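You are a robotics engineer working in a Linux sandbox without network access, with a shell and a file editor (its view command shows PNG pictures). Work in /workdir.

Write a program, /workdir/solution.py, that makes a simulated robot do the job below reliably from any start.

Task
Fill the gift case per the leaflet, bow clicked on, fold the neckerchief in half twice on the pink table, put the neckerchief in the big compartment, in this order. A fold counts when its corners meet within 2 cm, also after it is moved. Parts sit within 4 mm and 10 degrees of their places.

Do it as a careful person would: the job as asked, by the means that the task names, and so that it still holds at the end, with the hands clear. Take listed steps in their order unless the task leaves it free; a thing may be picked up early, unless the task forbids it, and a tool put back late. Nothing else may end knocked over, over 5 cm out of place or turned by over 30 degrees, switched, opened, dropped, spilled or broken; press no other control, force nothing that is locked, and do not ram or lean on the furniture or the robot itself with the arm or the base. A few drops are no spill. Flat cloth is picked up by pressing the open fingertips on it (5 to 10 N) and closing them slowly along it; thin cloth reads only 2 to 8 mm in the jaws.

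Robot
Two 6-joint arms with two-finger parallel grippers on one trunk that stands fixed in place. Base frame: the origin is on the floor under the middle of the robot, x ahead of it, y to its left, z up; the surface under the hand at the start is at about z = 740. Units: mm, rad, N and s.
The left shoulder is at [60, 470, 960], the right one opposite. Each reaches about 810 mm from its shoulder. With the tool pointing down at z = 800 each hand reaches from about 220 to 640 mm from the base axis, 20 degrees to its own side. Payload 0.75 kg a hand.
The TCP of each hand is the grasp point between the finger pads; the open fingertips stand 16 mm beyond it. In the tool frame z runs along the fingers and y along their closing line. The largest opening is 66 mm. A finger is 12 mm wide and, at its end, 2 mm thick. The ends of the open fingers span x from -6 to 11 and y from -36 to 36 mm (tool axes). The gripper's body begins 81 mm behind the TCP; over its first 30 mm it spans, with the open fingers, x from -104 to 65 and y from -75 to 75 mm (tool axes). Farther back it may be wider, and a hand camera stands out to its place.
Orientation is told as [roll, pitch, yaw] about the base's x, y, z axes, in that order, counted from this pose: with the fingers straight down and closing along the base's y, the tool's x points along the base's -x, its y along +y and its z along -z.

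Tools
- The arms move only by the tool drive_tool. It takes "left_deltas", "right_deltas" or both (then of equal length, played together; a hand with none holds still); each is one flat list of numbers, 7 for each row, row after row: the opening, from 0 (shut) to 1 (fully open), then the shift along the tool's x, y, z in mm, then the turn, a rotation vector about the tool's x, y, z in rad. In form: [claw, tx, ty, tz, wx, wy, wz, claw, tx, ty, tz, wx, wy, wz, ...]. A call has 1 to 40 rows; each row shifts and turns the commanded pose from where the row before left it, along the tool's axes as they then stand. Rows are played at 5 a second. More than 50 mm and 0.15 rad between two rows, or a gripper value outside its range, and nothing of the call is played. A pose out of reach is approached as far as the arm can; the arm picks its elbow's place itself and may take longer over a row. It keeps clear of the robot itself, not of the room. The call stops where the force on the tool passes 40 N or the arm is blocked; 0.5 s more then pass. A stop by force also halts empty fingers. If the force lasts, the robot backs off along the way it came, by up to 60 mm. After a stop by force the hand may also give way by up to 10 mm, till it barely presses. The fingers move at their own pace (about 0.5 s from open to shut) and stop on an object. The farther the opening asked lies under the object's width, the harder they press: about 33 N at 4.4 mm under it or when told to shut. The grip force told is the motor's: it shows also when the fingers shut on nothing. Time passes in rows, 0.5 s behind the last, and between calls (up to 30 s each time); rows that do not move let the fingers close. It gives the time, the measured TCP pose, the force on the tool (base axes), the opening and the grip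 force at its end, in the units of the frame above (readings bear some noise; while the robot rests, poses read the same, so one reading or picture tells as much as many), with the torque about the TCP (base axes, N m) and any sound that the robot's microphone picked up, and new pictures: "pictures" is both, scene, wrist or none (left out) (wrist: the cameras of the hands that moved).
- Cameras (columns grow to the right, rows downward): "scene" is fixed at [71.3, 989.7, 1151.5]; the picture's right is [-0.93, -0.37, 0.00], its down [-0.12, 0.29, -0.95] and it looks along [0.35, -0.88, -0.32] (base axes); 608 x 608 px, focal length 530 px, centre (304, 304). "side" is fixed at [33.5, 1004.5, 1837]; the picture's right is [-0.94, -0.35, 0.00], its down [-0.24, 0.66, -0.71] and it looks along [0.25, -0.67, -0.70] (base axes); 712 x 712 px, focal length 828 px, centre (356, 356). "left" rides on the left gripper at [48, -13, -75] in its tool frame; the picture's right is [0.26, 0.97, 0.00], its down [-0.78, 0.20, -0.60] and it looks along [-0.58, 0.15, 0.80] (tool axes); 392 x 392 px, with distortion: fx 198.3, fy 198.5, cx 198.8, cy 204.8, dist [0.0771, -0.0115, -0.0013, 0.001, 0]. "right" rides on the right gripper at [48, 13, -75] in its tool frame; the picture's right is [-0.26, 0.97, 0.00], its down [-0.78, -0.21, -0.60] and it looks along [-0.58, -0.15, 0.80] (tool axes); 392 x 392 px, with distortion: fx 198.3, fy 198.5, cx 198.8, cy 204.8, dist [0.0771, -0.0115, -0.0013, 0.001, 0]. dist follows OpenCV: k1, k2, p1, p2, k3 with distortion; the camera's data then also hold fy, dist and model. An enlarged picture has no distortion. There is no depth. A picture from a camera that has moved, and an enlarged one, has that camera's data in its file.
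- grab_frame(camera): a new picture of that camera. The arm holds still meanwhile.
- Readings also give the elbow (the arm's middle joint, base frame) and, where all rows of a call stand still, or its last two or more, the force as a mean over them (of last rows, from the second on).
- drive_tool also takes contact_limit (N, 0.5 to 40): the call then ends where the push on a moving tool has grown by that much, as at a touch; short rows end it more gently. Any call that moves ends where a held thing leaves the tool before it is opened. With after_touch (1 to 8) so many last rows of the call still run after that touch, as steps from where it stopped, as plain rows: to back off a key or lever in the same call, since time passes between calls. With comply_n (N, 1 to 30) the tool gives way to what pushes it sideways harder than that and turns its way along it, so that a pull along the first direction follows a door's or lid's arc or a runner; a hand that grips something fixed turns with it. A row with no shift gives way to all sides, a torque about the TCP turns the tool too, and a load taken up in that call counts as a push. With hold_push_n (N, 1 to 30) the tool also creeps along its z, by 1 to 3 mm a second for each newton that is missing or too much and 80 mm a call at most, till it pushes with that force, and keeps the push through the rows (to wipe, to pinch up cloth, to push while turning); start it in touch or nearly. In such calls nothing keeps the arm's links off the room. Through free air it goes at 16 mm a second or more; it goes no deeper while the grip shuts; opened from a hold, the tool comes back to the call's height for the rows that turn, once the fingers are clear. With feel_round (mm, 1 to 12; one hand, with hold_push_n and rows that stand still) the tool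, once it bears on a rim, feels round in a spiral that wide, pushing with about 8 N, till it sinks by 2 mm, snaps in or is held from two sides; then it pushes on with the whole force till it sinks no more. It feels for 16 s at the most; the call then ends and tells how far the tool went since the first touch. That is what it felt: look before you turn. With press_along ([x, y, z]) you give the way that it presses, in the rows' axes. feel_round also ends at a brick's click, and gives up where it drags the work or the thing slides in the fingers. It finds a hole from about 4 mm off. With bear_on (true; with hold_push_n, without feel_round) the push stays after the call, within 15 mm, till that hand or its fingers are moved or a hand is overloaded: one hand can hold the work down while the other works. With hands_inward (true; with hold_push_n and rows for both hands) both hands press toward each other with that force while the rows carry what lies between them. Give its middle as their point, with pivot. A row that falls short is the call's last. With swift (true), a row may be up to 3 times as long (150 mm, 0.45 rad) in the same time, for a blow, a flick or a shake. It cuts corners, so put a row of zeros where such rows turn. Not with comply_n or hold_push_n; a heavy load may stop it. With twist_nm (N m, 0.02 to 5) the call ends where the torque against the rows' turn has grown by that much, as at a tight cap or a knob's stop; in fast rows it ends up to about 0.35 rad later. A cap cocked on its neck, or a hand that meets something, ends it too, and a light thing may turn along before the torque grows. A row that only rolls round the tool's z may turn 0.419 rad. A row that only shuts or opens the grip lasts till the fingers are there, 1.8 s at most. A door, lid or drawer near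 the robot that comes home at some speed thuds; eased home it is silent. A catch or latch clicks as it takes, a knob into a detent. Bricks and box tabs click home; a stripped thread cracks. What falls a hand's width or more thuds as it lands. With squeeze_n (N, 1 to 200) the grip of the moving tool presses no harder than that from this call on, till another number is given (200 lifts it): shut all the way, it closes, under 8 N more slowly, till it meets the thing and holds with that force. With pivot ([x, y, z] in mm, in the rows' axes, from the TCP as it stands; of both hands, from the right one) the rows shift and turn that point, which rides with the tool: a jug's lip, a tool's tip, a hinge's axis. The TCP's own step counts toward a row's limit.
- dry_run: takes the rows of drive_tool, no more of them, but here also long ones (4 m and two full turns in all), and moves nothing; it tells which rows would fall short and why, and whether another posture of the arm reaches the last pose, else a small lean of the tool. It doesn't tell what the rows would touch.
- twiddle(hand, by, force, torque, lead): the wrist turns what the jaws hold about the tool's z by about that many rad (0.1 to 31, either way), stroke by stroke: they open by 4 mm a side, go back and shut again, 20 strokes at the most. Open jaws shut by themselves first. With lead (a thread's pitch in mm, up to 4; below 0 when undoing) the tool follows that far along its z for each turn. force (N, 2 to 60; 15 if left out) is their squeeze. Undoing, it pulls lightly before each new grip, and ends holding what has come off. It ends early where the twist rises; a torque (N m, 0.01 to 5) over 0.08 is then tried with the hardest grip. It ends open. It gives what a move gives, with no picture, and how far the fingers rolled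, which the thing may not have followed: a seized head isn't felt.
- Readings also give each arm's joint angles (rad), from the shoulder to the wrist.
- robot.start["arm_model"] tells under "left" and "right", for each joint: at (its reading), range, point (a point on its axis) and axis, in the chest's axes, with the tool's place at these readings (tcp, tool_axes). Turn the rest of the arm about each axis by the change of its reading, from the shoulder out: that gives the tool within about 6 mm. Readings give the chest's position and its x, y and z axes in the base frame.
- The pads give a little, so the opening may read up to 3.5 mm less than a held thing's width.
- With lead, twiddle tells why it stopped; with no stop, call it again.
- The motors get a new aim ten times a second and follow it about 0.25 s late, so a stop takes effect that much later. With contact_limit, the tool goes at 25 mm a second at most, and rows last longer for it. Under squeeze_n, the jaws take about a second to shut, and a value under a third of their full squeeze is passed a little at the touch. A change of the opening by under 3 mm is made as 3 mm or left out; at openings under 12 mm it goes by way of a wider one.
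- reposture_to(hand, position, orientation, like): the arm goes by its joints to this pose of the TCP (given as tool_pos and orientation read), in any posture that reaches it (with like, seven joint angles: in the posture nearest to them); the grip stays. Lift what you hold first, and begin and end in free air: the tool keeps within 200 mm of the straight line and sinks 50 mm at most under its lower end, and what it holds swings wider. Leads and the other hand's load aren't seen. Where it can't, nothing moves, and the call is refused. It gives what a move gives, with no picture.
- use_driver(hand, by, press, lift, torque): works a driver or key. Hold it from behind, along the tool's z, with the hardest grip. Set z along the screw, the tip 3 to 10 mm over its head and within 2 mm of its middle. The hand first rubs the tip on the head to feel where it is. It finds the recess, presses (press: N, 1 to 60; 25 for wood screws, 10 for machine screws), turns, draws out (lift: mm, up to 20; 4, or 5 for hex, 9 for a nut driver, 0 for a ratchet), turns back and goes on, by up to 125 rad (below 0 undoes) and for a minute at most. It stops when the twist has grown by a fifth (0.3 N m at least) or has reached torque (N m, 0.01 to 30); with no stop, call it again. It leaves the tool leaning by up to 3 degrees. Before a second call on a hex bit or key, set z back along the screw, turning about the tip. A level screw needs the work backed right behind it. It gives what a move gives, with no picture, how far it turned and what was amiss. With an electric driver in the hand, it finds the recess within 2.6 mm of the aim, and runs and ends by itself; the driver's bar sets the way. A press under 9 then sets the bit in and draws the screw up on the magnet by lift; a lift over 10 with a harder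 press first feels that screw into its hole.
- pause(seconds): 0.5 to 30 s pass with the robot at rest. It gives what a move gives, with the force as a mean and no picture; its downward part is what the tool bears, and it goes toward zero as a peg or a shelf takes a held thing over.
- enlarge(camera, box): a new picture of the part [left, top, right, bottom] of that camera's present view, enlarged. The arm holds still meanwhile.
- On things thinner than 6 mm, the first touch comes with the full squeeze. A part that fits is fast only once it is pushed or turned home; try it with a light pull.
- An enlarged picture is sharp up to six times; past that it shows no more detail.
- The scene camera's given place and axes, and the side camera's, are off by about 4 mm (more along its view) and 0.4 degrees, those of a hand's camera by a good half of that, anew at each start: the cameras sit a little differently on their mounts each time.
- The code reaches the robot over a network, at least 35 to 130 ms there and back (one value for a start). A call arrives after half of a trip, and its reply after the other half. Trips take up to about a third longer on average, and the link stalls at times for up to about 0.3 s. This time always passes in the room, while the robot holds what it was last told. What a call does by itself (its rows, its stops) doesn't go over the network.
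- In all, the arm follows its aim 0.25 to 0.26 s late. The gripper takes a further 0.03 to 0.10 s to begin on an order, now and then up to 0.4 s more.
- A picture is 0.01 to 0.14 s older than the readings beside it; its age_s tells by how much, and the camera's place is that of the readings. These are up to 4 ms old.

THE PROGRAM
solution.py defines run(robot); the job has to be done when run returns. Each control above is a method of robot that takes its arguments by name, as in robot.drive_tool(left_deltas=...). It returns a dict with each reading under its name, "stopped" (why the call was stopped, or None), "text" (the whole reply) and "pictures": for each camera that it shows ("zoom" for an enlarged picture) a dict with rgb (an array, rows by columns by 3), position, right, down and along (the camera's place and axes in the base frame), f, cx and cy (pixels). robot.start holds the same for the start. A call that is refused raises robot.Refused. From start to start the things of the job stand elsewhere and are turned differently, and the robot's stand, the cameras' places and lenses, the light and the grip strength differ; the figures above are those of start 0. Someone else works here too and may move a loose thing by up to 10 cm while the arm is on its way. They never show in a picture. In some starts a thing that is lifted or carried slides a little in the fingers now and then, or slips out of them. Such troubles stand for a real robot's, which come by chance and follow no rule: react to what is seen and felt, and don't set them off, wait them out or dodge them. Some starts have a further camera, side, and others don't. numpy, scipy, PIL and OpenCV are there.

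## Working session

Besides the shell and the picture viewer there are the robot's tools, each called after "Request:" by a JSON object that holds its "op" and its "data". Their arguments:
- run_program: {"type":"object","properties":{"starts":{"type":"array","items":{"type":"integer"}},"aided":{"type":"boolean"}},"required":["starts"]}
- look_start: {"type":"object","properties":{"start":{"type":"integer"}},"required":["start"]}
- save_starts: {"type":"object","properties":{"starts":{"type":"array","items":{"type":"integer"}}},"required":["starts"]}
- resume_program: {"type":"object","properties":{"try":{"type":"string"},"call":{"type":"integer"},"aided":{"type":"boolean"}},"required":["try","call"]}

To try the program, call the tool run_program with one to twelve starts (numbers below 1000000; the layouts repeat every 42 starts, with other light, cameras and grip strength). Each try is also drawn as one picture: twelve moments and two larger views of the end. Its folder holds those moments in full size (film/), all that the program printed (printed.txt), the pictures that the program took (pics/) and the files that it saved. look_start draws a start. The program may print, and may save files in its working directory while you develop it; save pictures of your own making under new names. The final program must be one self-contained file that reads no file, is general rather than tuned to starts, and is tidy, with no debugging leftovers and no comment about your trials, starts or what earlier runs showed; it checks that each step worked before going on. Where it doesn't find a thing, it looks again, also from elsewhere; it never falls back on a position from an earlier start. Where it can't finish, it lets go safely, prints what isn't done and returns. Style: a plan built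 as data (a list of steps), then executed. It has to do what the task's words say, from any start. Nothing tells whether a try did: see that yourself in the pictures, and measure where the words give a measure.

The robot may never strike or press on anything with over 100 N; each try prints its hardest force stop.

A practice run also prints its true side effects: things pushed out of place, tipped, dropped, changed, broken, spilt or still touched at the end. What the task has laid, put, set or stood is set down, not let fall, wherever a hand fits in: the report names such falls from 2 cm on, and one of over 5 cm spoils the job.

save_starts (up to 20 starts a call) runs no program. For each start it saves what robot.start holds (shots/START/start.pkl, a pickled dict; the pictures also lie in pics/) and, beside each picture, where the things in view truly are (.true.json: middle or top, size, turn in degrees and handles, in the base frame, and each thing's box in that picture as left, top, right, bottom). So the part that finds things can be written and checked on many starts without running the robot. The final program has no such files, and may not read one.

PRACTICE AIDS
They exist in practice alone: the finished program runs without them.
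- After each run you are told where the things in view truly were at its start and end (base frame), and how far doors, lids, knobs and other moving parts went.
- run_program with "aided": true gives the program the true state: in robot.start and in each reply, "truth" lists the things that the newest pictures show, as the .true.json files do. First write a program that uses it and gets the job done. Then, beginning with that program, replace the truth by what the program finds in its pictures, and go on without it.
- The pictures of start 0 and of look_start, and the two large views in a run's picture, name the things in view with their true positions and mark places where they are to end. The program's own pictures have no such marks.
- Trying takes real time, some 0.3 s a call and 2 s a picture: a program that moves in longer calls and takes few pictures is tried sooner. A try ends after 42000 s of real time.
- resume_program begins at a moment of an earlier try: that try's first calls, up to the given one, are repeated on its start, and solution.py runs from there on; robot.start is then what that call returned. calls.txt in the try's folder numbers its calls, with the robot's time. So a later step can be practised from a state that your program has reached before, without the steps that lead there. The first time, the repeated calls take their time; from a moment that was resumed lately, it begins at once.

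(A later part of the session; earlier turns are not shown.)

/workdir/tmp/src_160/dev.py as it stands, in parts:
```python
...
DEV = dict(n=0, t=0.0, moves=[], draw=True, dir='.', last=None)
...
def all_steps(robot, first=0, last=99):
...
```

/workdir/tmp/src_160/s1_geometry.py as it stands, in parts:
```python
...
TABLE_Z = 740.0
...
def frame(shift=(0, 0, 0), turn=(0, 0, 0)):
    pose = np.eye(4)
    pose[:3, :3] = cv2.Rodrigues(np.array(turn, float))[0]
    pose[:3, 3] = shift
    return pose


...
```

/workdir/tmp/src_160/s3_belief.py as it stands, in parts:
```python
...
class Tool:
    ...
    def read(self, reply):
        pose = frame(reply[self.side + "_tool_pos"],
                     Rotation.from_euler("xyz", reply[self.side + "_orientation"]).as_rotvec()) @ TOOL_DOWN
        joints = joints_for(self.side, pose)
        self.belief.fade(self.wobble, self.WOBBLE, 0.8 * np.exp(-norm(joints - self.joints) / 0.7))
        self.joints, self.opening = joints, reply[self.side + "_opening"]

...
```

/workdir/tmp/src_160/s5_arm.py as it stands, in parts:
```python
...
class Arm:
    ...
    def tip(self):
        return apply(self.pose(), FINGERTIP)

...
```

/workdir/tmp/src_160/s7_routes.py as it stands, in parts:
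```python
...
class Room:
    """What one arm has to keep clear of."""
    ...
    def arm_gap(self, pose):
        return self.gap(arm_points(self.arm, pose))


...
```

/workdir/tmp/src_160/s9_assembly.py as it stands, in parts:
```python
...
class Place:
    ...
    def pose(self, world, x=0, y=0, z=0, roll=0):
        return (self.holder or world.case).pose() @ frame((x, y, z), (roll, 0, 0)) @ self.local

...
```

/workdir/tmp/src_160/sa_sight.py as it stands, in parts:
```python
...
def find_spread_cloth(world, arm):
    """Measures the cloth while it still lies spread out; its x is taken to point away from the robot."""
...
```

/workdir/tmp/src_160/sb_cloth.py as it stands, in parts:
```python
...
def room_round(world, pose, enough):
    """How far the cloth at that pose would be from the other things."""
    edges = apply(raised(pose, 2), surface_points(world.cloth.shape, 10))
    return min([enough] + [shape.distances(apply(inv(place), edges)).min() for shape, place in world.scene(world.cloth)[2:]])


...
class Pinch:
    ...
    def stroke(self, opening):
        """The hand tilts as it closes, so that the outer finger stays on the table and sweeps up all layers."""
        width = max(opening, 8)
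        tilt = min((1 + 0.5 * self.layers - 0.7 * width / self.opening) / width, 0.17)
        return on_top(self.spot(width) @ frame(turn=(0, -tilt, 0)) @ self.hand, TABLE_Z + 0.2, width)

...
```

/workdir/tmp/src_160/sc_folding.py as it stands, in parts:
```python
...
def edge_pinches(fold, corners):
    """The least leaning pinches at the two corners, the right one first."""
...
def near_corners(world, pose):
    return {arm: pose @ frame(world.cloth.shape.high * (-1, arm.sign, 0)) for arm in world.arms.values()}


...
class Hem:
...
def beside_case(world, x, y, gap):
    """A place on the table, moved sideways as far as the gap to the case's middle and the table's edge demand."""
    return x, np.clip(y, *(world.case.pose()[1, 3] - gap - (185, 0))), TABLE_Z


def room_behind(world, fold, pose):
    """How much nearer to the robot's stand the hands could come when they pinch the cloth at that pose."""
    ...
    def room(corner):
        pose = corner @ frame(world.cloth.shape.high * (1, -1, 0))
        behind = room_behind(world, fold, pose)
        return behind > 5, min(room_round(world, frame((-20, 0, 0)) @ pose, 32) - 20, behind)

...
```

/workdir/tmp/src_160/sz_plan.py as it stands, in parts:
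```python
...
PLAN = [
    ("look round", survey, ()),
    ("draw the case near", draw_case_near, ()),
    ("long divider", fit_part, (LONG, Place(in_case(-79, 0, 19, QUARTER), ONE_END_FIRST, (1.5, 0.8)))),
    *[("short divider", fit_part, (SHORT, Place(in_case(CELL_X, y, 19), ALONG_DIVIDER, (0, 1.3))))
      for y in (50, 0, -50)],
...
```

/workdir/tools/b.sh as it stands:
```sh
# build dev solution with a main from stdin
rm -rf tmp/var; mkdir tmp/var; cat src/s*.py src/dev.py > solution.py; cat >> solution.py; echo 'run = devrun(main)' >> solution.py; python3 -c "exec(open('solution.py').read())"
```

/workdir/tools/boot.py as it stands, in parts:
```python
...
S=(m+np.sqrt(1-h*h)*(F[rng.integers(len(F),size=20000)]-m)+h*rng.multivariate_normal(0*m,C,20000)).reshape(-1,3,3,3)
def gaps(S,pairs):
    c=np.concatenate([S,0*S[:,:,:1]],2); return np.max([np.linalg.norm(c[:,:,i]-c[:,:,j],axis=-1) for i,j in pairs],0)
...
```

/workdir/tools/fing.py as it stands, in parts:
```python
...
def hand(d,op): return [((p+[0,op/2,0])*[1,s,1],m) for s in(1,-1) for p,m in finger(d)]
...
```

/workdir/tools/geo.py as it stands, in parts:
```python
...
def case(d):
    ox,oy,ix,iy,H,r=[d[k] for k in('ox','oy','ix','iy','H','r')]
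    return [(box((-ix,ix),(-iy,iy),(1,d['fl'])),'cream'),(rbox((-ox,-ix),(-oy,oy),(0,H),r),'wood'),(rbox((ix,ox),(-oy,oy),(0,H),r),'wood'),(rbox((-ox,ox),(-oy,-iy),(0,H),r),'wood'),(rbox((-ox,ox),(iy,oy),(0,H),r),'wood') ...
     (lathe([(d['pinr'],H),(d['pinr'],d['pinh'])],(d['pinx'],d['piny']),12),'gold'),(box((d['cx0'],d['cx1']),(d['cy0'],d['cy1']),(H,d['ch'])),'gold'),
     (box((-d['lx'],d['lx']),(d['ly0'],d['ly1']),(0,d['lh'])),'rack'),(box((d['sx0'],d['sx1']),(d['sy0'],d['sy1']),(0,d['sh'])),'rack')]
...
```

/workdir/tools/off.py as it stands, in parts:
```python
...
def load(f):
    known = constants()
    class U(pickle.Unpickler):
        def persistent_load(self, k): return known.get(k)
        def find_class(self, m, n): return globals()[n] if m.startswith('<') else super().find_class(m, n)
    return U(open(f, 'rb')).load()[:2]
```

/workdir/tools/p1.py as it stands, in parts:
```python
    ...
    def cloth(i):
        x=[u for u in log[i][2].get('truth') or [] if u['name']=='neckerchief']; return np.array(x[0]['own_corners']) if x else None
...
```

View /workdir/tmp/m.png

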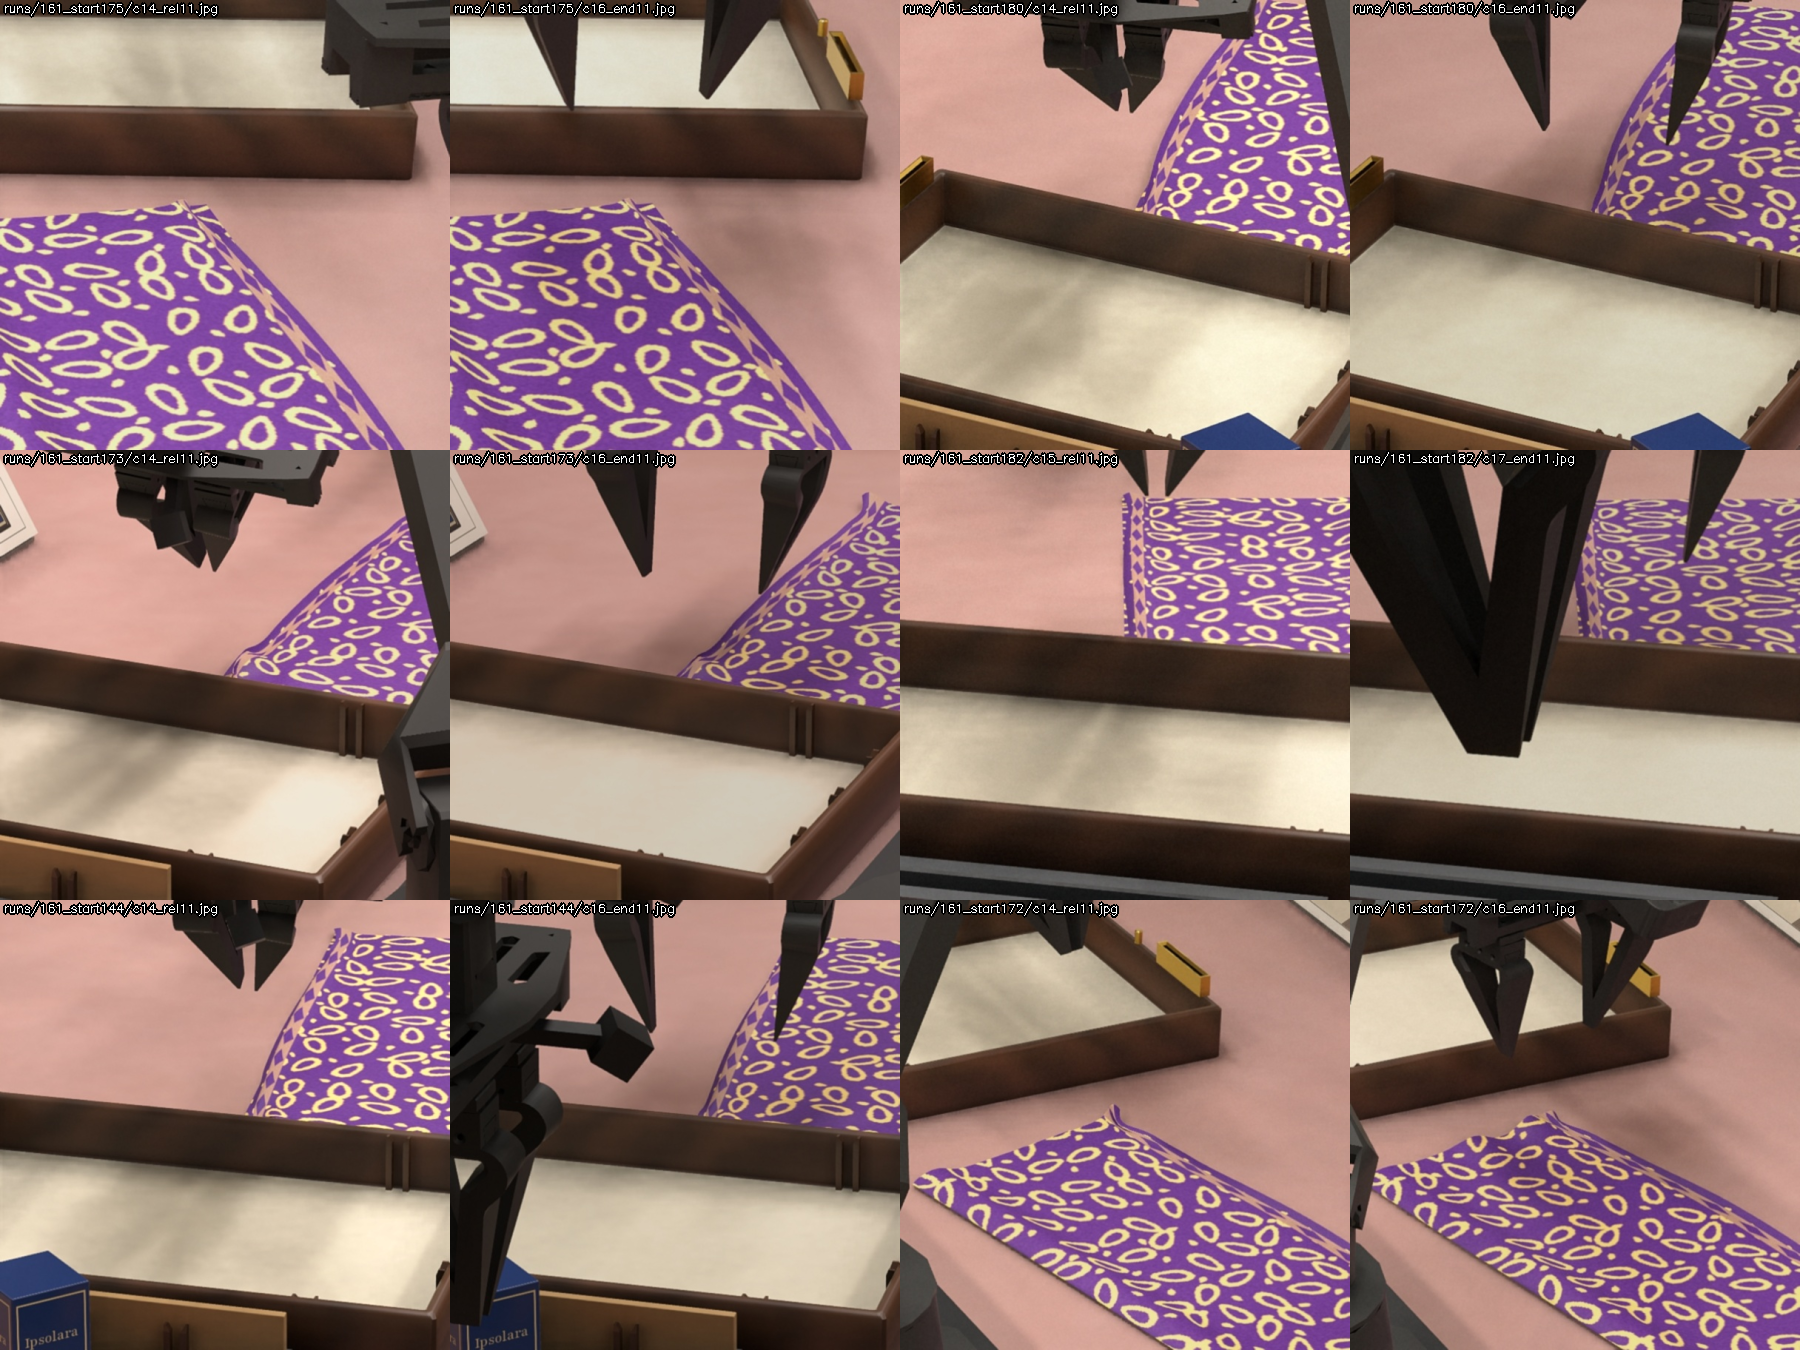

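```bash
cd /workdir && cat tools/off.py; cat > tmp/q.py <<'E'
exec(open('tools/off.py').read())
import glob,re
for d in sorted(glob.glob('runs/16[01]_*')+glob.glob('runs/15[5-7]_*')):
    try:
        w,p=load(d+'/cp_press1.pkl'); w2,h=load(d+'/cp_over1.pkl')
    except Exception as e: print(d,e); continue
    t=open(d+'/out.txt').read()
    L=w.arms['left'];L2=w2.arms['left']
    print(d[5:].ljust(13),[ '%.0f'%np.degrees(np.arccos(-a.pose()[2,2])) for a in (L,L2,w.arms['right'])], L.tip()[:2].round(), L2.tip()[:2].round(), re.findall(r'SHUT (.*)',t)[0], re.findall(r'HELD1 \S+ (.*)',t)[0], re.findall(r'REL1 .*?(\[\[\S+)',t)[0], re.findall(r'touch left (.*)',t)[0],re.findall(r'CORNER left (.*)',t)[0])
E
python3 tmp/q.py
```

```text
# offline: exec(open('tools/off.py').read()); world, extra = load('runs/.../cp_x.pkl')
import glob, sys, types, pickle
src = ''.join(open(f).read() for f in sorted(glob.glob('src/s*.py')) + ['src/dev.py'])
exec(src)
def load(f):
    known = constants()
    class U(pickle.Unpickler):
        def persistent_load(self, k): return known.get(k)
        def find_class(self, m, n): return globals()[n] if m.startswith('<') else super().find_class(m, n)
    return U(open(f, 'rb')).load()[:2]
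runs/155_start160 [Errno 2] No such file or directory: 'runs/155_start160/cp_over1.pkl'
155_start162  ['28', '28', '2'] [ 300. -176.] [ 425. -108.] [(1.6, 14.4), (1.8, 2.9)] [[0,15,8]] [[1,-4,3],[1,8,1]] [-0.6 -0.3  0.4] [ 0.1 -6.3  2. ] [ 2.3 -5.8 13.4] [[2,1,0]]
155_start165  ['26', '32', '2'] [ 269. -179.] [ 411. -129.] [(1.6, 24.2), (1.6, 24.6)] [[-2,18,4]] [[-3,-3,9],[6,9,1]] [ 0.6 -1.   0.4] [ 3.8 -0.4  4.1] [-1.3  5.9 16.1] [[0,0,0]]
155_start171  ['28', '28', '2'] [ 300. -165.] [431. -91.] [(1.8, 12.4), (1.4, 33.2)] [[-3,18,7]] [[3,-3,5],[3,6,1]] [-0.9 -1.8  0.4] [ 2.5 -6.5  4.4] [-2.6  5.6 14. ] [[0,-1,0]]
runs/155_start52 [Errno 2] No such file or directory: 'runs/155_start52/cp_press1.pkl'
runs/155_start75 [Errno 2] No such file or directory: 'runs/155_start75/cp_press1.pkl'
156_start160  ['26', '26', '2'] [ 294. -168.] [427. -96.] [(1.6, 18.4), (1.6, 33.5)] [[0,14,-13]] [[-6,-9,1],[4,6,2]] [ 1.  -1.9  0.9] [-3.5 -5.9 -8. ] [-0.8  1.7 13.4] [[2,-1,0]]
156_start172  ['30', '29', '2'] [ 326. -164.] [ 384. -102.] [(1.9, 3.6), (1.9, 2.2)] [[-2,17,9]] [[9,-7,14],[14,6,0]] [-0.3 -1.8  0.6] [  1.2 -11.1   1.6] [ 1.3 -2.2 15.3] [[1,0,0]]
156_start173  ['28', '37', '2'] [ 278. -176.] [ 420. -132.] [(1.7, 18.5), (1.8, 6.1)] [[-4,19,-1]] [[-10,-3,5],[0,7,1]] [ 0.3 -1.1  0.5] [-5.6 -5.  -2.7] [-0.4  3.6 15.2] [[1,0,0]]
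156_start174  ['30', '30', '2'] [ 298. -168.] [430. -92.] [(1.6, 32.8), (1.5, 32.8)] [[-11,14,5]] [[3,-3,0],[3,10,2]] [-0.1 -2.4  0.3] [ 2.6 -7.5  8.7] [-2.2  4.7 12.1] [[0,-1,0]]
runs/156_start52 [Errno 2] No such file or directory: 'runs/156_start52/cp_press1.pkl'
runs/156_start75 [Errno 2] No such file or directory: 'runs/156_start75/cp_press1.pkl'
157_start175  ['27', '27', '2'] [ 300. -168.] [431. -96.] [(1.6, 9.8), (1.6, 9.4)] [[-3,16,-9]] [[-11,-12,13],[3,6,4]] [ 0.9 -0.5  0.6] [ 2.4 -5.9  2.7] [ 0.1  0.8 10. ] [[0,0,0]]
157_start176  ['29', '29', '2'] [ 300. -173.] [ 435. -100.] [(1.7, 32.6), (1.7, 9.9)] [[0,16,6]] [[-1,-6,14],[2,4,1]] [ 0.6 -1.2  0.6] [-2.6  0.8 -1.7] [ 0.9 -1.6 12.7] [[1,0,0]]
157_start177  ['27', '36', '2'] [ 270. -174.] [ 424. -129.] [(1.7, 33.2), (1.5, 33.0)] [[0,14,4]] [[3,-2,7],[3,7,7]] [-0.2 -0.5  0.4] [ 7.   0.1 10.1] [-1.8  5.5 16.8] [[1,0,0]]
157_start179  ['27', '26', '2'] [ 303. -166.] [432. -98.] [(1.6, 17.6), (1.6, 33.1)] [[-5,17,-5]] [[-3,-6,14],[1,7,1]] [ 0.  -0.6  0.7] [ 0.6 -7.1 -1.5] [ 0.3 -0.7 13.7] [[1,1,0]]
runs/157_start52 [Errno 2] No such file or directory: 'runs/157_start52/cp_press1.pkl'
runs/157_start75 [Errno 2] No such file or directory: 'runs/157_start75/cp_press1.pkl'
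160_start180  ['30', '29', '2'] [ 298. -177.] [ 413. -104.] [(1.4, 30.8), (1.8, 31.2)] [[-1,19,1]] [[-6,4,8],[5,16,10]] [ 0.2 -0.6  0.3] [-2.5 -5.8 -0.9] [ 0.2 -0.2 16.1] [[1,1,0]]
160_start181  ['22', '22', '2'] [ 297. -159.] [425. -93.] [(1.7, 12.9), (1.9, 2.7)] [[0,15,7]] [[-1,-2,15],[0,7,1]] [-1.3 -0.3  1.1] [ 3.9 -4.  -0.9] [ 0.2  0.7 12.6] [[2,0,0]]
160_start182  ['29', '29', '2'] [ 298. -177.] [ 423. -103.] [(2.1, 3.1), (1.6, 22.1)] [[0,13,6]] [[7,-14,5],[1,7,0]] [1.9 0.4 0.1] [-3.7 -3.7 -1.4] [ 0.7  0.4 13.3] [[1,-1,0]]
160_start183  ['27', '27', '2'] [ 297. -173.] [ 432. -102.] [(1.6, 24.3), (1.6, 23.9)] [[0,16,3]] [[2,-6,2],[1,7,0]] [-0.6 -0.3  0.7] [-4.7 -6.1 -6.7] [ 0.2  0.2 13.1] [[0,-1,0]]
160_start184  ['30', '30', '2'] [ 293. -176.] [ 420. -102.] [(1.7, 13.6), (1.7, 7.9)] [[-13,16,-5]] [[-2,-6,16],[0,8,1]] [-0.8 -2.5  0.7] [  5.2 -10.9   3.2] [ 0.7 -2.6 14. ] [[0,0,0]]
160_start75   ['30', '30', '2'] [ 298. -172.] [430. -97.] [(1.8, 5.3), (1.8, 33.3)] [[-2,15,9]] [[-6,0,9],[3,7,3]] [-0.6 -1.2  0.3] [ 1.5 -8.2  0.7] [-1.4  2.2 15.1] [[1,-1,0]]
161_start144  ['24', '28', '1'] [ 279. -167.] [ 423. -108.] [(1.9, 9.4), (1.9, 5.0)] [[-2,11,9]] [[1,-9,5],[0,5,4]] [-0.7 -1.2  0.1] [-3.  -5.7 -3.3] [-0.4  0.3 12.3] [[-1,-2,0]]
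161_start172  ['29', '29', '1'] [ 300. -170.] [431. -99.] [(1.6, 16.8), (1.6, 9.7)] [[-1,14,7]] [[4,-6,7],[3,6,3]] [0.7 0.5 0.2] [ -5.4  -9.5 -10.2] [ 1.4 -5.1 11.9] [[0,-1,0]]
161_start173  ['27', '33', '2'] [ 274. -170.] [ 409. -123.] [(1.5, 16.4), (1.7, 7.1)] [[-2,19,0]] [[-4,-4,7],[3,7,5]] [-0.   0.5 -0.1] [-3.6 -7.5 -2. ] [ 2.9 -7.2 13.7] [[-1,-1,0]]
161_start175  ['29', '28', '1'] [ 298. -173.] [ 433. -100.] [(1.6, 27.3), (1.9, 4.3)] [[1,17,-8]] [[-11,-3,1],[3,6,0]] [ 0.2 -0.9 -0. ] [ -1.5 -12.5   4.2] [-0.3 -1.1 13.9] [[1,-2,0]]
161_start180  ['32', '31', '2'] [ 301. -182.] [438. -97.] [(1.4, 30.8), (1.8, 4.0)] [[-12,16,-5]] [[-14,-5,13],[3,5,1]] [-0.6 -1.6  0.3] [ -5.7 -11.7  -4.4] [ 1.   1.1 17. ] [[-1,-1,0]]
161_start182  ['28', '28', '2'] [ 298. -174.] [428. -98.] [(1.6, 10.6), (1.8, 4.2)] [[2,19,0]] [[-6,-6,1],[0,4,3]] [-0.5 -2.  -0.1] [-2.7 -5.1  0.4] [-1.2  2.6 11.8] [[0,-2,0]]
```

```bash
cd /workdir && cat > tmp/q2.py <<'E'
import sys
sys.argv=['',"150"]
src=open('tools/boot.py').read().split("for name,pairs")[0]
exec(src)
P=list(itertools.combinations(range(4),2))
def best(S):
    return min((100*(gaps(S+np.outer([0,1,1],[x,y,0]),P)[:,2]>20).mean(),x,y) for x in (-3,-1,1) for y in (-4,-2,0))
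print(best(S))
for c in range(3):
    for a in range(3):
        T=S.copy(); mu=T[:,:,c,a].mean(0)*(a<2); T[:,:,c,a]=mu+0.4*(T[:,:,c,a]-mu); print(c,'xyz'[a],best(T))
    T=S.copy(); mu=T[:,:,c].mean(0)*(1,1,0); T[:,:,c]=mu+0.4*(T[:,:,c]-mu); print(c,'all',best(T))
E
python3 tmp/q2.py
```

```text
32
(np.float64(8.334999999999999), -1, -2)
0 x (np.float64(6.834999999999999), -1, -2)
0 y (np.float64(5.0200000000000005), -1, -2)
0 z (np.float64(8.365), -1, -2)
0 all (np.float64(3.66), -1, -2)
1 x (np.float64(6.515), -1, -2)
1 y (np.float64(5.8549999999999995), -1, -2)
1 z (np.float64(8.58), -1, -2)
1 all (np.float64(5.46), 1, -2)
2 x (np.float64(4.61), -1, -2)
2 y (np.float64(6.660000000000001), -1, -4)
2 z (np.float64(7.305000000000001), -1, -2)
2 all (np.float64(3.81), -3, -2)
```

```bash
cd /workdir && cat > tmp/q.py <<'E'
exec(open('tools/off.py').read())
note=lambda *a:None
w,_=load('runs/160_start183/cp_step13.pkl')
fold=PLAN[13][2][0]; L=w.arms['left']
print(w.case.pose()[:2,3]); room=Room(w,L,[w.cloth],alone=True)
for y in (-145,-125,-115,-105,-95,-85):
    out=[]
    for x in (250,270,286,300,320):
        c=frame((x,y,TABLE_Z),(0,0,0.05)); pose=c@frame(w.cloth.shape.high*(1,-1,0))
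        p=edge_pinches(fold,near_corners(w,pose))[L]
        out.append('%d: lean %2.0f gap %2.0f stand %3.0f'%(x,np.degrees(np.arccos(-p.hand[2,2])),room.arm_gap(p.stroke(30)),room_behind(w,fold,pose)))
    print(y,' | '.join(out))
E
python3 tmp/q.py; cat src/s7_routes.py; grep -n -A12 "^STAND\|^ARM_SHAPES" src/s2_shapes.py | head -60
```

```text
[401.25  63.67]
-145 250: lean 22 gap 16 stand  -3 | 270: lean 25 gap 27 stand  17 | 286: lean 26 gap 24 stand  33 | 300: lean 29 gap 22 stand  47 | 320: lean 32 gap 19 stand  67
-125 250: lean 16 gap 16 stand  -3 | 270: lean 18 gap 16 stand  17 | 286: lean 20 gap 14 stand  33 | 300: lean 22 gap 11 stand  47 | 320: lean 25 gap  8 stand  67
-115 250: lean 14 gap 16 stand  -3 | 270: lean 15 gap 14 stand  17 | 286: lean 17 gap 11 stand  33 | 300: lean 19 gap  8 stand  47 | 320: lean 22 gap  3 stand  67
-105 250: lean 11 gap 11 stand  -2 | 270: lean 13 gap  9 stand  17 | 286: lean 14 gap  6 stand  33 | 300: lean 16 gap  6 stand  47 | 320: lean 19 gap  2 stand  67
-95 250: lean  8 gap  7 stand  -2 | 270: lean 10 gap  5 stand  17 | 286: lean 12 gap  3 stand  33 | 300: lean 13 gap  2 stand  47 | 320: lean 16 gap -1 stand  67
-85 250: lean  5 gap  4 stand  -2 | 270: lean  7 gap  0 stand  18 | 286: lean  9 gap -2 stand  33 | 300: lean 11 gap -5 stand  47 | 320: lean 13 gap -7 stand  67


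# ---------------------------------------------------------------------------------------------
# Finding a way
# ---------------------------------------------------------------------------------------------

class Room:
    """What one arm has to keep clear of."""

    def __init__(self, world, arm, ignore=(), alone=False):
        self.arm = arm
        solids = [(shape, np.eye(4)) for shape in (TABLE, STAND) if shape not in ignore]
        solids += [(node.shape, node.pose()) for node in world.things if node not in ignore and node is not arm.held]
        if not alone:
            solids += world.other(arm).shapes()
        self.solids = [(shape, inv(pose)) for shape, pose in solids]

    def gap(self, points, enough=30.0):
        gap = enough
        for shape, inverse in self.solids:
            local = apply(inverse, points)
            local = local[((local > shape.low - gap) & (local < shape.high + gap)).all(1)]
            if len(local):
                gap = min(gap, shape.distances(local).min())
        return gap

    def arm_gap(self, pose):
        return self.gap(arm_points(self.arm, pose))


def arm_points(arm, pose):
    """Points on the forearm and on the hand's body."""
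    frames = link_frames(arm.side, joints_for(arm.side, pose))
    return np.vstack([apply(frames[link], points) for link, points in ARM_POINTS.items()])


def finger_points(opening):
    return FINGER_POINTS + np.sign(FINGER_POINTS) * (0, opening / 2 - 10, 0)


def distance(arm, pose):
    return norm((pose[:3, 3] - SHOULDERS[arm.side])[:2])


def nearer_arm(world, pose):
    return min(world.arms.values(), key=lambda arm: distance(arm, pose))


def within_reach(arm, pose):
    """The pose, shifted level towards or away from the shoulder as little as it takes."""
    outwards = unit((pose[:3, 3] - LINKS[5, 2] * pose[:3, 2] - SHOULDERS[arm.side]) * (1, 1, 0))
    for shift in sorted(range(-400, 200, 5), key=abs):
        if arm.reaches(frame(outwards * shift) @ pose):
            return frame(outwards * shift) @ pose
    raise Trouble("out of reach")


def route(arm, goal, load, height, tuck):
    """Poses that lift the load to the height, swing it over, tucked in by so many mm, and lower it."""
    def lifted(pose):
        return raised(pose, max(0, TABLE_Z + height - apply(pose, load)[:, 2].min()))

    start = arm.pose()
    ends = [within_reach(arm, lifted(pose)) for pose in (start, goal)]
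    first, last = (joints_for(arm.side, pose) for pose in ends)
    count = int(max(norm(ends[1][:3, 3] - ends[0][:3, 3]) / 35, abs(last - first).max() / 0.13, tuck / 12)) + 1
    swing = []
    for share in np.arange(1, count) / count:
        pose = link_frames(arm.side, first + (last - first) * share)[-1]
        inwards = unit((SHOULDERS[arm.side] - pose[:3, 3]) * (1, 1, 0))
        swing.append(within_reach(arm, lifted(frame(inwards * tuck * np.sin(np.pi * share)) @ pose)))
    return line(start, ends[0], 22) + swing + ends[1:] + line(ends[1], goal, 18)


def travel(world, arm, goal):
    """Takes the hand to the goal, over and round whatever is in the way."""
    room, load = Room(world, arm), finger_points(max(arm.grip, arm.tool.opening))
    if arm.held:
        load = np.r_[load, apply(arm.held.local(), surface_points(arm.held.shape, 12))]

    def clearance(pose):
        return min(room.gap(apply(pose, load)), room.arm_gap(pose))

    wanted, routes = min(14, clearance(arm.pose()) - 1, clearance(goal) - 1), []
    lowest = 0 if norm((goal - arm.pose())[:2, 3]) < 20 else 62
    for tuck, height in itertools.product((0, 70, 140), (lowest, 90, 118, 170)):
        poses = route(arm, goal, load, height, tuck)
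        routes.append((min(map(clearance, poses)), poses))
        if routes[-1][0] >= wanted:
            break
    gap, poses = max(routes, key=lambda entry: entry[0])
    if gap < min(wanted, 3) - 2:
        raise Trouble("no free way for the arm")
    arm.follow([arm.tool.readings_at(pose) for pose in poses])


def park(world, arm):
    rest = hand_at(SHOULDERS[arm.side] * (1, 1.25, 1) + (250, 0, 0), 0)
    if norm(arm.pose()[:3, 3] - rest[:3, 3]) > 60:
        travel(world, arm, rest)


def make_way(world, arm):
    if not world.other(arm).held:
        park(world, world.other(arm))
135:STAND = Shape([(block((-300, 160), (-700, 700), (760, 840)), None)])
136-
137-# Each loose part's frame lies in its middle.
138-LONG_DIVIDER = Shape([(centred(199, 5, 38), "ply")]
139-                     + [(block((x - 5.4, x + 5.4), (2.5 * face, 6.5 * face), (-19, 9)), "wood")
140-                        for x in (-50, 0, 50) for face in (1, -1)])
141-SHORT_DIVIDER = Shape([(centred(53, 4, 38), "ply")])
142-CLOTH = sheet(340, 340)
143-CARD = Shape([(centred(50, 2, 42), "card")])
144-BOW = Shape([(turned([(8.1, -12), (8.1, 0)]), "red")]
145-            + [(petal([(3, 1.5), (12.5, -1.9), (16.5, -0.4), (19.2, 2.6), (17.8, 5), (13.4, 4.7)], 8.2, k), "red")
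146-               for k in range(8)]
147-            + [(petal([(3, 0), (14.4, 0.4), (15.4, 9.6), (13.9, 13), (7.8, 14.8), (0, 9.8)], 0.6, k + 0.5), "red")
--
152:ARM_SHAPES = {1: Shape([(block((-35, 35), (-50, 50), (-120, 80)), None), (block((-20, 20), (-25, 25), (0, 300)), None)]),
153-              3: Shape([(block((-28, 28), (-48, 48), (-25, 110)), None), (block((-24, 24), (-30, 30), (110, 315)), None)]),
154-              5: Shape([(block((-33, 33), (-80, 80), (-102, -70)), None), (block((-28, 28), (-32, 32), (-205, -102)), None),
155-                        (block((-118, -25), (-26, 26), (-148, -97)), None), (block((49, 70), (-25, 25), (-102, -76)), None)])}
```

```bash
cd /workdir && cat > tmp/f1.py <<'E'
def folding_place(world, fold):
    def room(corner):
        pose = corner @ frame(world.cloth.shape.high * (1, -1, 0))
        behind = room_behind(world, fold, pose)
        return behind > 5, min(room_round(world, frame((-20, 0, 0)) @ pose, 32) - 20, behind)
    return max((frame(beside_case(world, 270 - 1.5 * k, -115, 181), (0, 0, max(0.12 - 0.012 * k, 0.03))) for k in range(16)),
               key=room)
def look_at_cloth(world, arm):
    if world.cloth.layers == 1:
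        find_spread_cloth(world, arm)
def main(robot):
    DEV.update(draw=False, checkpoints=True, shots=False)
    globals()['TRIES'] = 2
    all_steps(robot, 13, 14)
E
sh tools/b.sh < tmp/f1.py; cat > tools/f1.py <<'E'
exec(open('tools/off.py').read())
import glob,re
for d in sorted(glob.glob('runs/%s_*'%sys.argv[1])):
    t=open(d+'/out.txt').read()
    try:
        w,p=load(d+'/cp_press1.pkl'); w2,h=load(d+'/cp_over1.pkl')
    except Exception as e: print(d,re.findall(r'TROUBLE.*',t)); continue
    L=w.arms['left'];L2=w2.arms['left']
    print(d[5:].ljust(13),*re.findall(r'VARIANT (.*)',t),*[ '%.0f'%np.degrees(np.arccos(-a.pose()[2,2])) for a in (L,L2,w.arms['right'])], L.tip()[:2].round(), L2.tip()[:2].round(), re.findall(r'HELD1 (.*)',t)[0], re.findall(r'REL1 .*?(\[\[\S+)',t)[0],*re.findall(r'TROUBLE.*|RETRY.*',t))
E
```

```text
(no output)
```

Request:
{"op": "run_program", "data": {"starts": [180,182,160,175,173,184], "aided": true}}

```text
start 180: the program ran to its end; ended at 166 s after 111 calls; force stops 0; side effects: none; picture: runs/162_start180/film.png
truly, at the start (base frame, mm): long divider middle [415.0, 202.0, 765.0], turned 0.0 degrees; short divider middle [285.0, 333.0, 765.0], turned -90.0 degrees; short divider middle [285.0, 297.0, 765.0], turned -90.0 degrees; short divider middle [285.0, 261.0, 765.0], turned -90.0 degrees; greeting card middle [285.0, 369.0, 767.0], turned 0.0 degrees; soap box middle [592.0, 340.0, 779.0], turned 129.0 degrees; rose water bottle middle [537.0, 272.0, 785.0], turned -84.0 degrees; amber oil bottle middle [710.0, 227.0, 785.0], turned 23.0 degrees; incense box middle [259.0, 215.0, 779.0], turned 64.0 degrees; red bow middle [439.0, 466.0, 752.0], turned 81.0 degrees; neckerchief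 middle [463.0, -318.0, 740.0], its own corners [[312.0, -131.0, 740.0], [276.0, -469.0, 740.0], [614.0, -505.0, 740.0], [650.0, -167.0, 740.0]], 100% lying open; pink table top [580.0, -70.0, 740.0], turned -90.0 degrees; big compartment top [447.0, 45.0, 746.0], turned -90.0 degrees; gift case middle [415.0, 45.0, 765.0], turned -90.0 degrees
truly, at the end (base frame, mm): long divider middle [415.0, 202.0, 765.0], turned 0.0 degrees; short divider middle [285.0, 333.0, 765.0], turned -90.0 degrees; short divider middle [285.0, 297.0, 765.0], turned -90.0 degrees; short divider middle [285.0, 261.0, 765.0], turned -90.0 degrees; greeting card middle [285.0, 369.0, 767.0], turned 0.0 degrees; soap box middle [592.0, 340.0, 779.0], turned 129.0 degrees; rose water bottle middle [537.0, 272.0, 785.0], turned -84.0 degrees; amber oil bottle middle [710.0, 227.0, 785.0], turned 23.0 degrees; incense box middle [252.0, 222.0, 779.0], turned 62.0 degrees; red bow middle [439.0, 466.0, 752.0], turned 81.0 degrees; neckerchief middle [376.0, -239.0, 741.0], its own corners [[438.0, -73.0, 753.0], [454.0, -400.0, 744.0], [452.0, -406.0, 740.0], [428.0, -68.0, 740.0]], 47% lying open; pink table top [580.0, -70.0, 740.0], turned -90.0 degrees; big compartment top [428.0, 64.0, 746.0], turned -90.0 degrees; gift case middle [396.0, 64.0, 765.0], turned -90.0 degrees; gift case leaflet middle [818.0, -54.0, 873.0], turned -86.0 degrees

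start 182: the program ran to its end; ended at 166 s after 108 calls; force stops 0; side effects: none; picture: runs/162_start182/film.png
truly, at the start (base frame, mm): long divider middle [572.0, 318.0, 759.0], turned 133.0 degrees; short divider middle [285.0, 333.0, 765.0], turned -90.0 degrees; short divider middle [285.0, 297.0, 765.0], turned -90.0 degrees; short divider middle [285.0, 261.0, 765.0], turned -90.0 degrees; greeting card middle [285.0, 369.0, 767.0], turned 0.0 degrees; soap box middle [258.0, 213.0, 779.0], turned -171.0 degrees; rose water bottle middle [377.0, 393.0, 785.0], turned 156.0 degrees; amber oil bottle middle [630.0, 460.0, 785.0], turned -175.0 degrees; incense box middle [473.0, 514.0, 779.0], turned 95.0 degrees; red bow middle [447.0, 396.0, 752.0], turned 163.0 degrees; neckerchief middle [394.0, -317.0, 740.0], its own corners [[233.0, -138.0, 740.0], [215.0, -478.0, 740.0], [555.0, -496.0, 740.0], [573.0, -156.0, 740.0]], 100% lying open; pink table top [580.0, -70.0, 740.0], turned -90.0 degrees; big compartment top [447.0, 45.0, 746.0], turned -90.0 degrees; gift case middle [415.0, 45.0, 765.0], turned -90.0 degrees; gift case leaflet middle [769.0, 128.0, 873.0], turned -89.0 degrees
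truly, at the end (base frame, mm): long divider middle [572.0, 318.0, 759.0], turned 133.0 degrees; short divider middle [285.0, 333.0, 765.0], turned -90.0 degrees; short divider middle [285.0, 297.0, 765.0], turned -90.0 degrees; short divider middle [285.0, 261.0, 765.0], turned -90.0 degrees; greeting card middle [285.0, 369.0, 767.0], turned 0.0 degrees; soap box middle [258.0, 213.0, 779.0], turned -171.0 degrees; rose water bottle middle [377.0, 393.0, 785.0], turned 156.0 degrees; amber oil bottle middle [630.0, 460.0, 785.0], turned -175.0 degrees; incense box middle [473.0, 514.0, 779.0], turned 95.0 degrees; red bow middle [447.0, 396.0, 752.0], turned 163.0 degrees; neckerchief middle [380.0, -255.0, 741.0], its own corners [[422.0, -87.0, 746.0], [466.0, -411.0, 743.0], [464.0, -417.0, 740.0], [429.0, -80.0, 740.0]], 48% lying open; pink table top [580.0, -70.0, 740.0], turned -90.0 degrees; big compartment top [427.0, 65.0, 746.0], turned -90.0 degrees; gift case middle [395.0, 65.0, 765.0], turned -90.0 degrees; gift case leaflet middle [769.0, 128.0, 873.0], turned -89.0 degrees

start 160: the program ran to its end; ended at 177 s after 122 calls; force stops 0; side effects: none; picture: runs/162_start160/film.png
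truly, at the start (base frame, mm): long divider middle [503.0, 431.0, 759.0], turned -96.0 degrees; short divider middle [335.0, 333.0, 765.0], turned -90.0 degrees; short divider middle [335.0, 297.0, 765.0], turned -90.0 degrees; short divider middle [335.0, 261.0, 765.0], turned -90.0 degrees; greeting card middle [335.0, 369.0, 767.0], turned 0.0 degrees; soap box middle [599.0, 326.0, 779.0], turned -4.0 degrees; rose water bottle middle [636.0, 226.0, 785.0], turned 96.0 degrees; amber oil bottle middle [483.0, 262.0, 785.0], turned 165.0 degrees; incense box middle [699.0, 349.0, 779.0], turned -83.0 degrees; red bow middle [335.0, 411.0, 752.0], turned 92.0 degrees; neckerchief middle [424.0, -261.0, 740.0], its own corners [[255.0, -90.0, 740.0], [253.0, -430.0, 740.0], [593.0, -432.0, 740.0], [595.0, -92.0, 740.0]], 100% lying open; pink table top [630.0, -70.0, 740.0], turned -90.0 degrees; big compartment top [497.0, 45.0, 746.0], turned -90.0 degrees; gift case middle [465.0, 45.0, 765.0], turned -90.0 degrees
truly, at the end (base frame, mm): long divider middle [503.0, 431.0, 759.0], turned -96.0 degrees; short divider middle [335.0, 333.0, 765.0], turned -90.0 degrees; short divider middle [335.0, 297.0, 765.0], turned -90.0 degrees; short divider middle [335.0, 261.0, 765.0], turned -90.0 degrees; greeting card middle [335.0, 369.0, 767.0], turned 0.0 degrees; soap box middle [599.0, 326.0, 779.0], turned -4.0 degrees; rose water bottle middle [636.0, 226.0, 785.0], turned 96.0 degrees; amber oil bottle middle [483.0, 262.0, 785.0], turned 165.0 degrees; incense box middle [699.0, 349.0, 779.0], turned -83.0 degrees; red bow middle [335.0, 411.0, 752.0], turned 92.0 degrees; neckerchief middle [377.0, -259.0, 741.0], its own corners [[422.0, -89.0,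 749.0], [459.0, -415.0, 744.0], [461.0, -421.0, 740.0], [426.0, -84.0, 740.0]], 48% lying open; pink table top [630.0, -70.0, 740.0], turned -90.0 degrees; big compartment top [450.0, 70.0, 746.0], turned -90.0 degrees; gift case middle [419.0, 70.0, 765.0], turned -90.0 degrees

start 175: the program ran to its end; ended at 182 s after 118 calls; force stops 0; side effects: none; picture: runs/162_start175/film.png
truly, at the start (base frame, mm): long divider middle [415.0, 202.0, 765.0], turned 0.0 degrees; short divider middle [285.0, 333.0, 765.0], turned -90.0 degrees; short divider middle [285.0, 297.0, 765.0], turned -90.0 degrees; short divider middle [285.0, 261.0, 765.0], turned -90.0 degrees; greeting card middle [285.0, 369.0, 767.0], turned 0.0 degrees; soap box middle [471.0, 279.0, 779.0], turned 174.0 degrees; rose water bottle middle [379.0, 380.0, 785.0], turned -135.0 degrees; amber oil bottle middle [669.0, 220.0, 785.0], turned -114.0 degrees; incense box middle [470.0, 474.0, 779.0], turned -65.0 degrees; red bow middle [510.0, 358.0, 752.0], turned -21.0 degrees; neckerchief middle [431.0, -298.0, 740.0], its own corners [[276.0, -114.0, 740.0], [247.0, -453.0, 740.0], [586.0, -482.0, 740.0], [615.0, -143.0, 740.0]], 100% lying open; pink table top [580.0, -70.0, 740.0], turned -90.0 degrees; big compartment top [447.0, 45.0, 746.0], turned -90.0 degrees; gift case middle [415.0, 45.0, 765.0], turned -90.0 degrees; gift case leaflet middle [771.0, -46.0, 873.0], turned -81.0 degrees
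truly, at the end (base frame, mm): long divider middle [415.0, 202.0, 765.0], turned 0.0 degrees; short divider middle [285.0, 333.0, 765.0], turned -90.0 degrees; short divider middle [285.0, 297.0, 765.0], turned -90.0 degrees; short divider middle [285.0, 261.0, 765.0], turned -90.0 degrees; greeting card middle [285.0, 369.0, 767.0], turned 0.0 degrees; soap box middle [471.0, 279.0, 779.0], turned 174.0 degrees; rose water bottle middle [379.0, 380.0, 785.0], turned -135.0 degrees; amber oil bottle middle [669.0, 220.0, 785.0], turned -114.0 degrees; incense box middle [470.0, 474.0, 779.0], turned -65.0 degrees; red bow middle [510.0, 358.0, 752.0], turned -21.0 degrees; neckerchief middle [377.0, -254.0, 741.0], its own corners [[415.0, -88.0, 754.0], [462.0, -410.0, 741.0], [462.0, -416.0, 740.0], [425.0, -78.0, 740.0]], 48% lying open; pink table top [580.0, -70.0, 740.0], turned -90.0 degrees; big compartment top [427.0, 65.0, 746.0], turned -90.0 degrees; gift case middle [395.0, 65.0, 765.0], turned -90.0 degrees; gift case leaflet middle [771.0, -46.0, 873.0], turned -81.0 degrees

start 173: the program ran to its end; ended at 167 s after 108 calls; force stops 0; side effects: none; picture: runs/162_start173/film.png
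truly, at the start (base frame, mm): long divider middle [415.0, 202.0, 765.0], turned 0.0 degrees; short divider middle [285.0, 333.0, 765.0], turned -90.0 degrees; short divider middle [285.0, 297.0, 765.0], turned -90.0 degrees; short divider middle [285.0, 261.0, 765.0], turned -90.0 degrees; greeting card middle [285.0, 369.0, 767.0], turned 0.0 degrees; soap box middle [672.0, 214.0, 779.0], turned 159.0 degrees; rose water bottle middle [521.0, 252.0, 785.0], turned 88.0 degrees; amber oil bottle middle [565.0, 422.0, 785.0], turned -13.0 degrees; incense box middle [579.0, 353.0, 779.0], turned 22.0 degrees; red bow middle [337.0, 464.0, 752.0], turned 40.0 degrees; neckerchief middle [432.0, -327.0, 740.0], its own corners [[268.0, -151.0, 740.0], [256.0, -491.0, 740.0], [596.0, -503.0, 740.0], [608.0, -163.0, 740.0]], 100% lying open; pink table top [580.0, -70.0, 740.0], turned -90.0 degrees; big compartment top [447.0, 45.0, 746.0], turned -90.0 degrees; gift case middle [415.0, 45.0, 765.0], turned -90.0 degrees; gift case leaflet middle [714.0, -75.0, 873.0], turned -93.0 degrees
truly, at the end (base frame, mm): long divider middle [415.0, 202.0, 765.0], turned 0.0 degrees; short divider middle [285.0, 333.0, 765.0], turned -90.0 degrees; short divider middle [285.0, 297.0, 765.0], turned -90.0 degrees; short divider middle [285.0, 261.0, 765.0], turned -90.0 degrees; greeting card middle [285.0, 369.0, 767.0], turned 0.0 degrees; soap box middle [672.0, 214.0, 779.0], turned 159.0 degrees; rose water bottle middle [521.0, 252.0, 785.0], turned 88.0 degrees; amber oil bottle middle [565.0, 422.0, 785.0], turned -13.0 degrees; incense box middle [579.0, 353.0, 779.0], turned 22.0 degrees; red bow middle [337.0, 464.0, 752.0], turned 40.0 degrees; neckerchief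 middle [361.0, -246.0, 741.0], its own corners [[423.0, -78.0, 749.0], [436.0, -408.0, 741.0], [432.0, -415.0, 740.0], [424.0, -75.0, 740.0]], 48% lying open; pink table top [580.0, -70.0, 740.0], turned -90.0 degrees; big compartment top [427.0, 65.0, 746.0], turned -90.0 degrees; gift case middle [395.0, 65.0, 765.0], turned -90.0 degrees; gift case leaflet middle [714.0, -75.0, 873.0], turned -93.0 degrees

start 184: the program ran to its end; ended at 167 s after 108 calls; force stops 0; side effects: none; picture: runs/162_start184/film.png
truly, at the start (base frame, mm): long divider middle [415.0, 202.0, 765.0], turned 0.0 degrees; short divider middle [285.0, 333.0, 765.0], turned -90.0 degrees; short divider middle [285.0, 297.0, 765.0], turned -90.0 degrees; short divider middle [285.0, 261.0, 765.0], turned -90.0 degrees; greeting card middle [285.0, 369.0, 767.0], turned 0.0 degrees; soap box middle [508.0, 410.0, 779.0], turned 126.0 degrees; rose water bottle middle [402.0, 344.0, 785.0], turned 85.0 degrees; amber oil bottle middle [355.0, 276.0, 785.0], turned -100.0 degrees; incense box middle [328.0, 470.0, 779.0], turned -150.0 degrees; red bow middle [488.0, 261.0, 752.0], turned -70.0 degrees; neckerchief middle [410.0, -336.0, 740.0], its own corners [[236.0, -170.0, 740.0], [244.0, -510.0, 740.0], [584.0, -502.0, 740.0], [576.0, -162.0, 740.0]], 100% lying open; pink table top [580.0, -70.0, 740.0], turned -90.0 degrees; big compartment top [447.0, 45.0, 746.0], turned -90.0 degrees; gift case middle [415.0, 45.0, 765.0], turned -90.0 degrees
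truly, at the end (base frame, mm): long divider middle [415.0, 202.0, 765.0], turned 0.0 degrees; short divider middle [285.0, 333.0, 765.0], turned -90.0 degrees; short divider middle [285.0, 297.0, 765.0], turned -90.0 degrees; short divider middle [285.0, 261.0, 765.0], turned -90.0 degrees; greeting card middle [285.0, 369.0, 767.0], turned 0.0 degrees; soap box middle [508.0, 410.0, 779.0], turned 126.0 degrees; rose water bottle middle [402.0, 344.0, 785.0], turned 85.0 degrees; amber oil bottle middle [355.0, 276.0, 785.0], turned -100.0 degrees; incense box middle [328.0, 470.0, 779.0], turned -150.0 degrees; red bow middle [488.0, 261.0, 752.0], turned -70.0 degrees; neckerchief middle [383.0, -249.0, 741.0], its own corners [[424.0, -81.0, 750.0], [468.0, -405.0, 744.0], [468.0, -410.0, 740.0], [430.0, -73.0, 740.0]], 48% lying open; pink table top [580.0, -70.0, 740.0], turned -90.0 degrees; big compartment top [428.0, 66.0, 746.0], turned -90.0 degrees; gift case middle [396.0, 66.0, 765.0], turned -90.0 degrees; gift case leaflet middle [771.0, 96.0, 873.0], turned -100.0 degrees
```

```bash
cd /workdir; python3 tools/f1.py 162
```

```text
162_start160  15 25 1 [ 276. -135.] [ 416. -102.] [[-4,-10,7]] [[0,12,13]] [[-5,-5,9],[-1,6,4]]
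162_start173  19 25 2 [ 274. -143.] [415. -97.] [[-1,-10,7]] [[-2,16,8]] [[-1,-3,9],[4,7,1]]
162_start175  18 26 2 [ 286. -141.] [ 421. -103.] [[-1,-12,6]] [[-7,15,-6]] [[-11,-9,14],[1,6,1]]
162_start180  18 27 1 [ 290. -141.] [433. -97.] [[-3,-10,11]] [[-1,14,14]] [[10,-6,13],[2,6,4]]
162_start182  18 25 2 [ 282. -146.] [ 421. -103.] [[-2,-12,9]] [[-2,14,-2]] [[-8,-6,6],[3,6,3]]
162_start184  19 24 2 [ 284. -145.] [417. -99.] [[-3,-11,6]] [[-7,16,-6]] [[-7,-7,10],[1,5,4]]
```

```bash
cd /workdir && cat > tmp/f1b.py <<'E'
def look_at_cloth(world, arm):
    if world.cloth.layers == 1:
        find_spread_cloth(world, arm)
def main(robot):
    DEV.update(draw=False, checkpoints=True, shots=False)
    globals()['TRIES'] = 3
    PLAN[13][2][0].insets['left'] = 16
    all_steps(robot, 13, 14)
E
sh tools/b.sh < tmp/f1b.py
```

```text
(no output)
```

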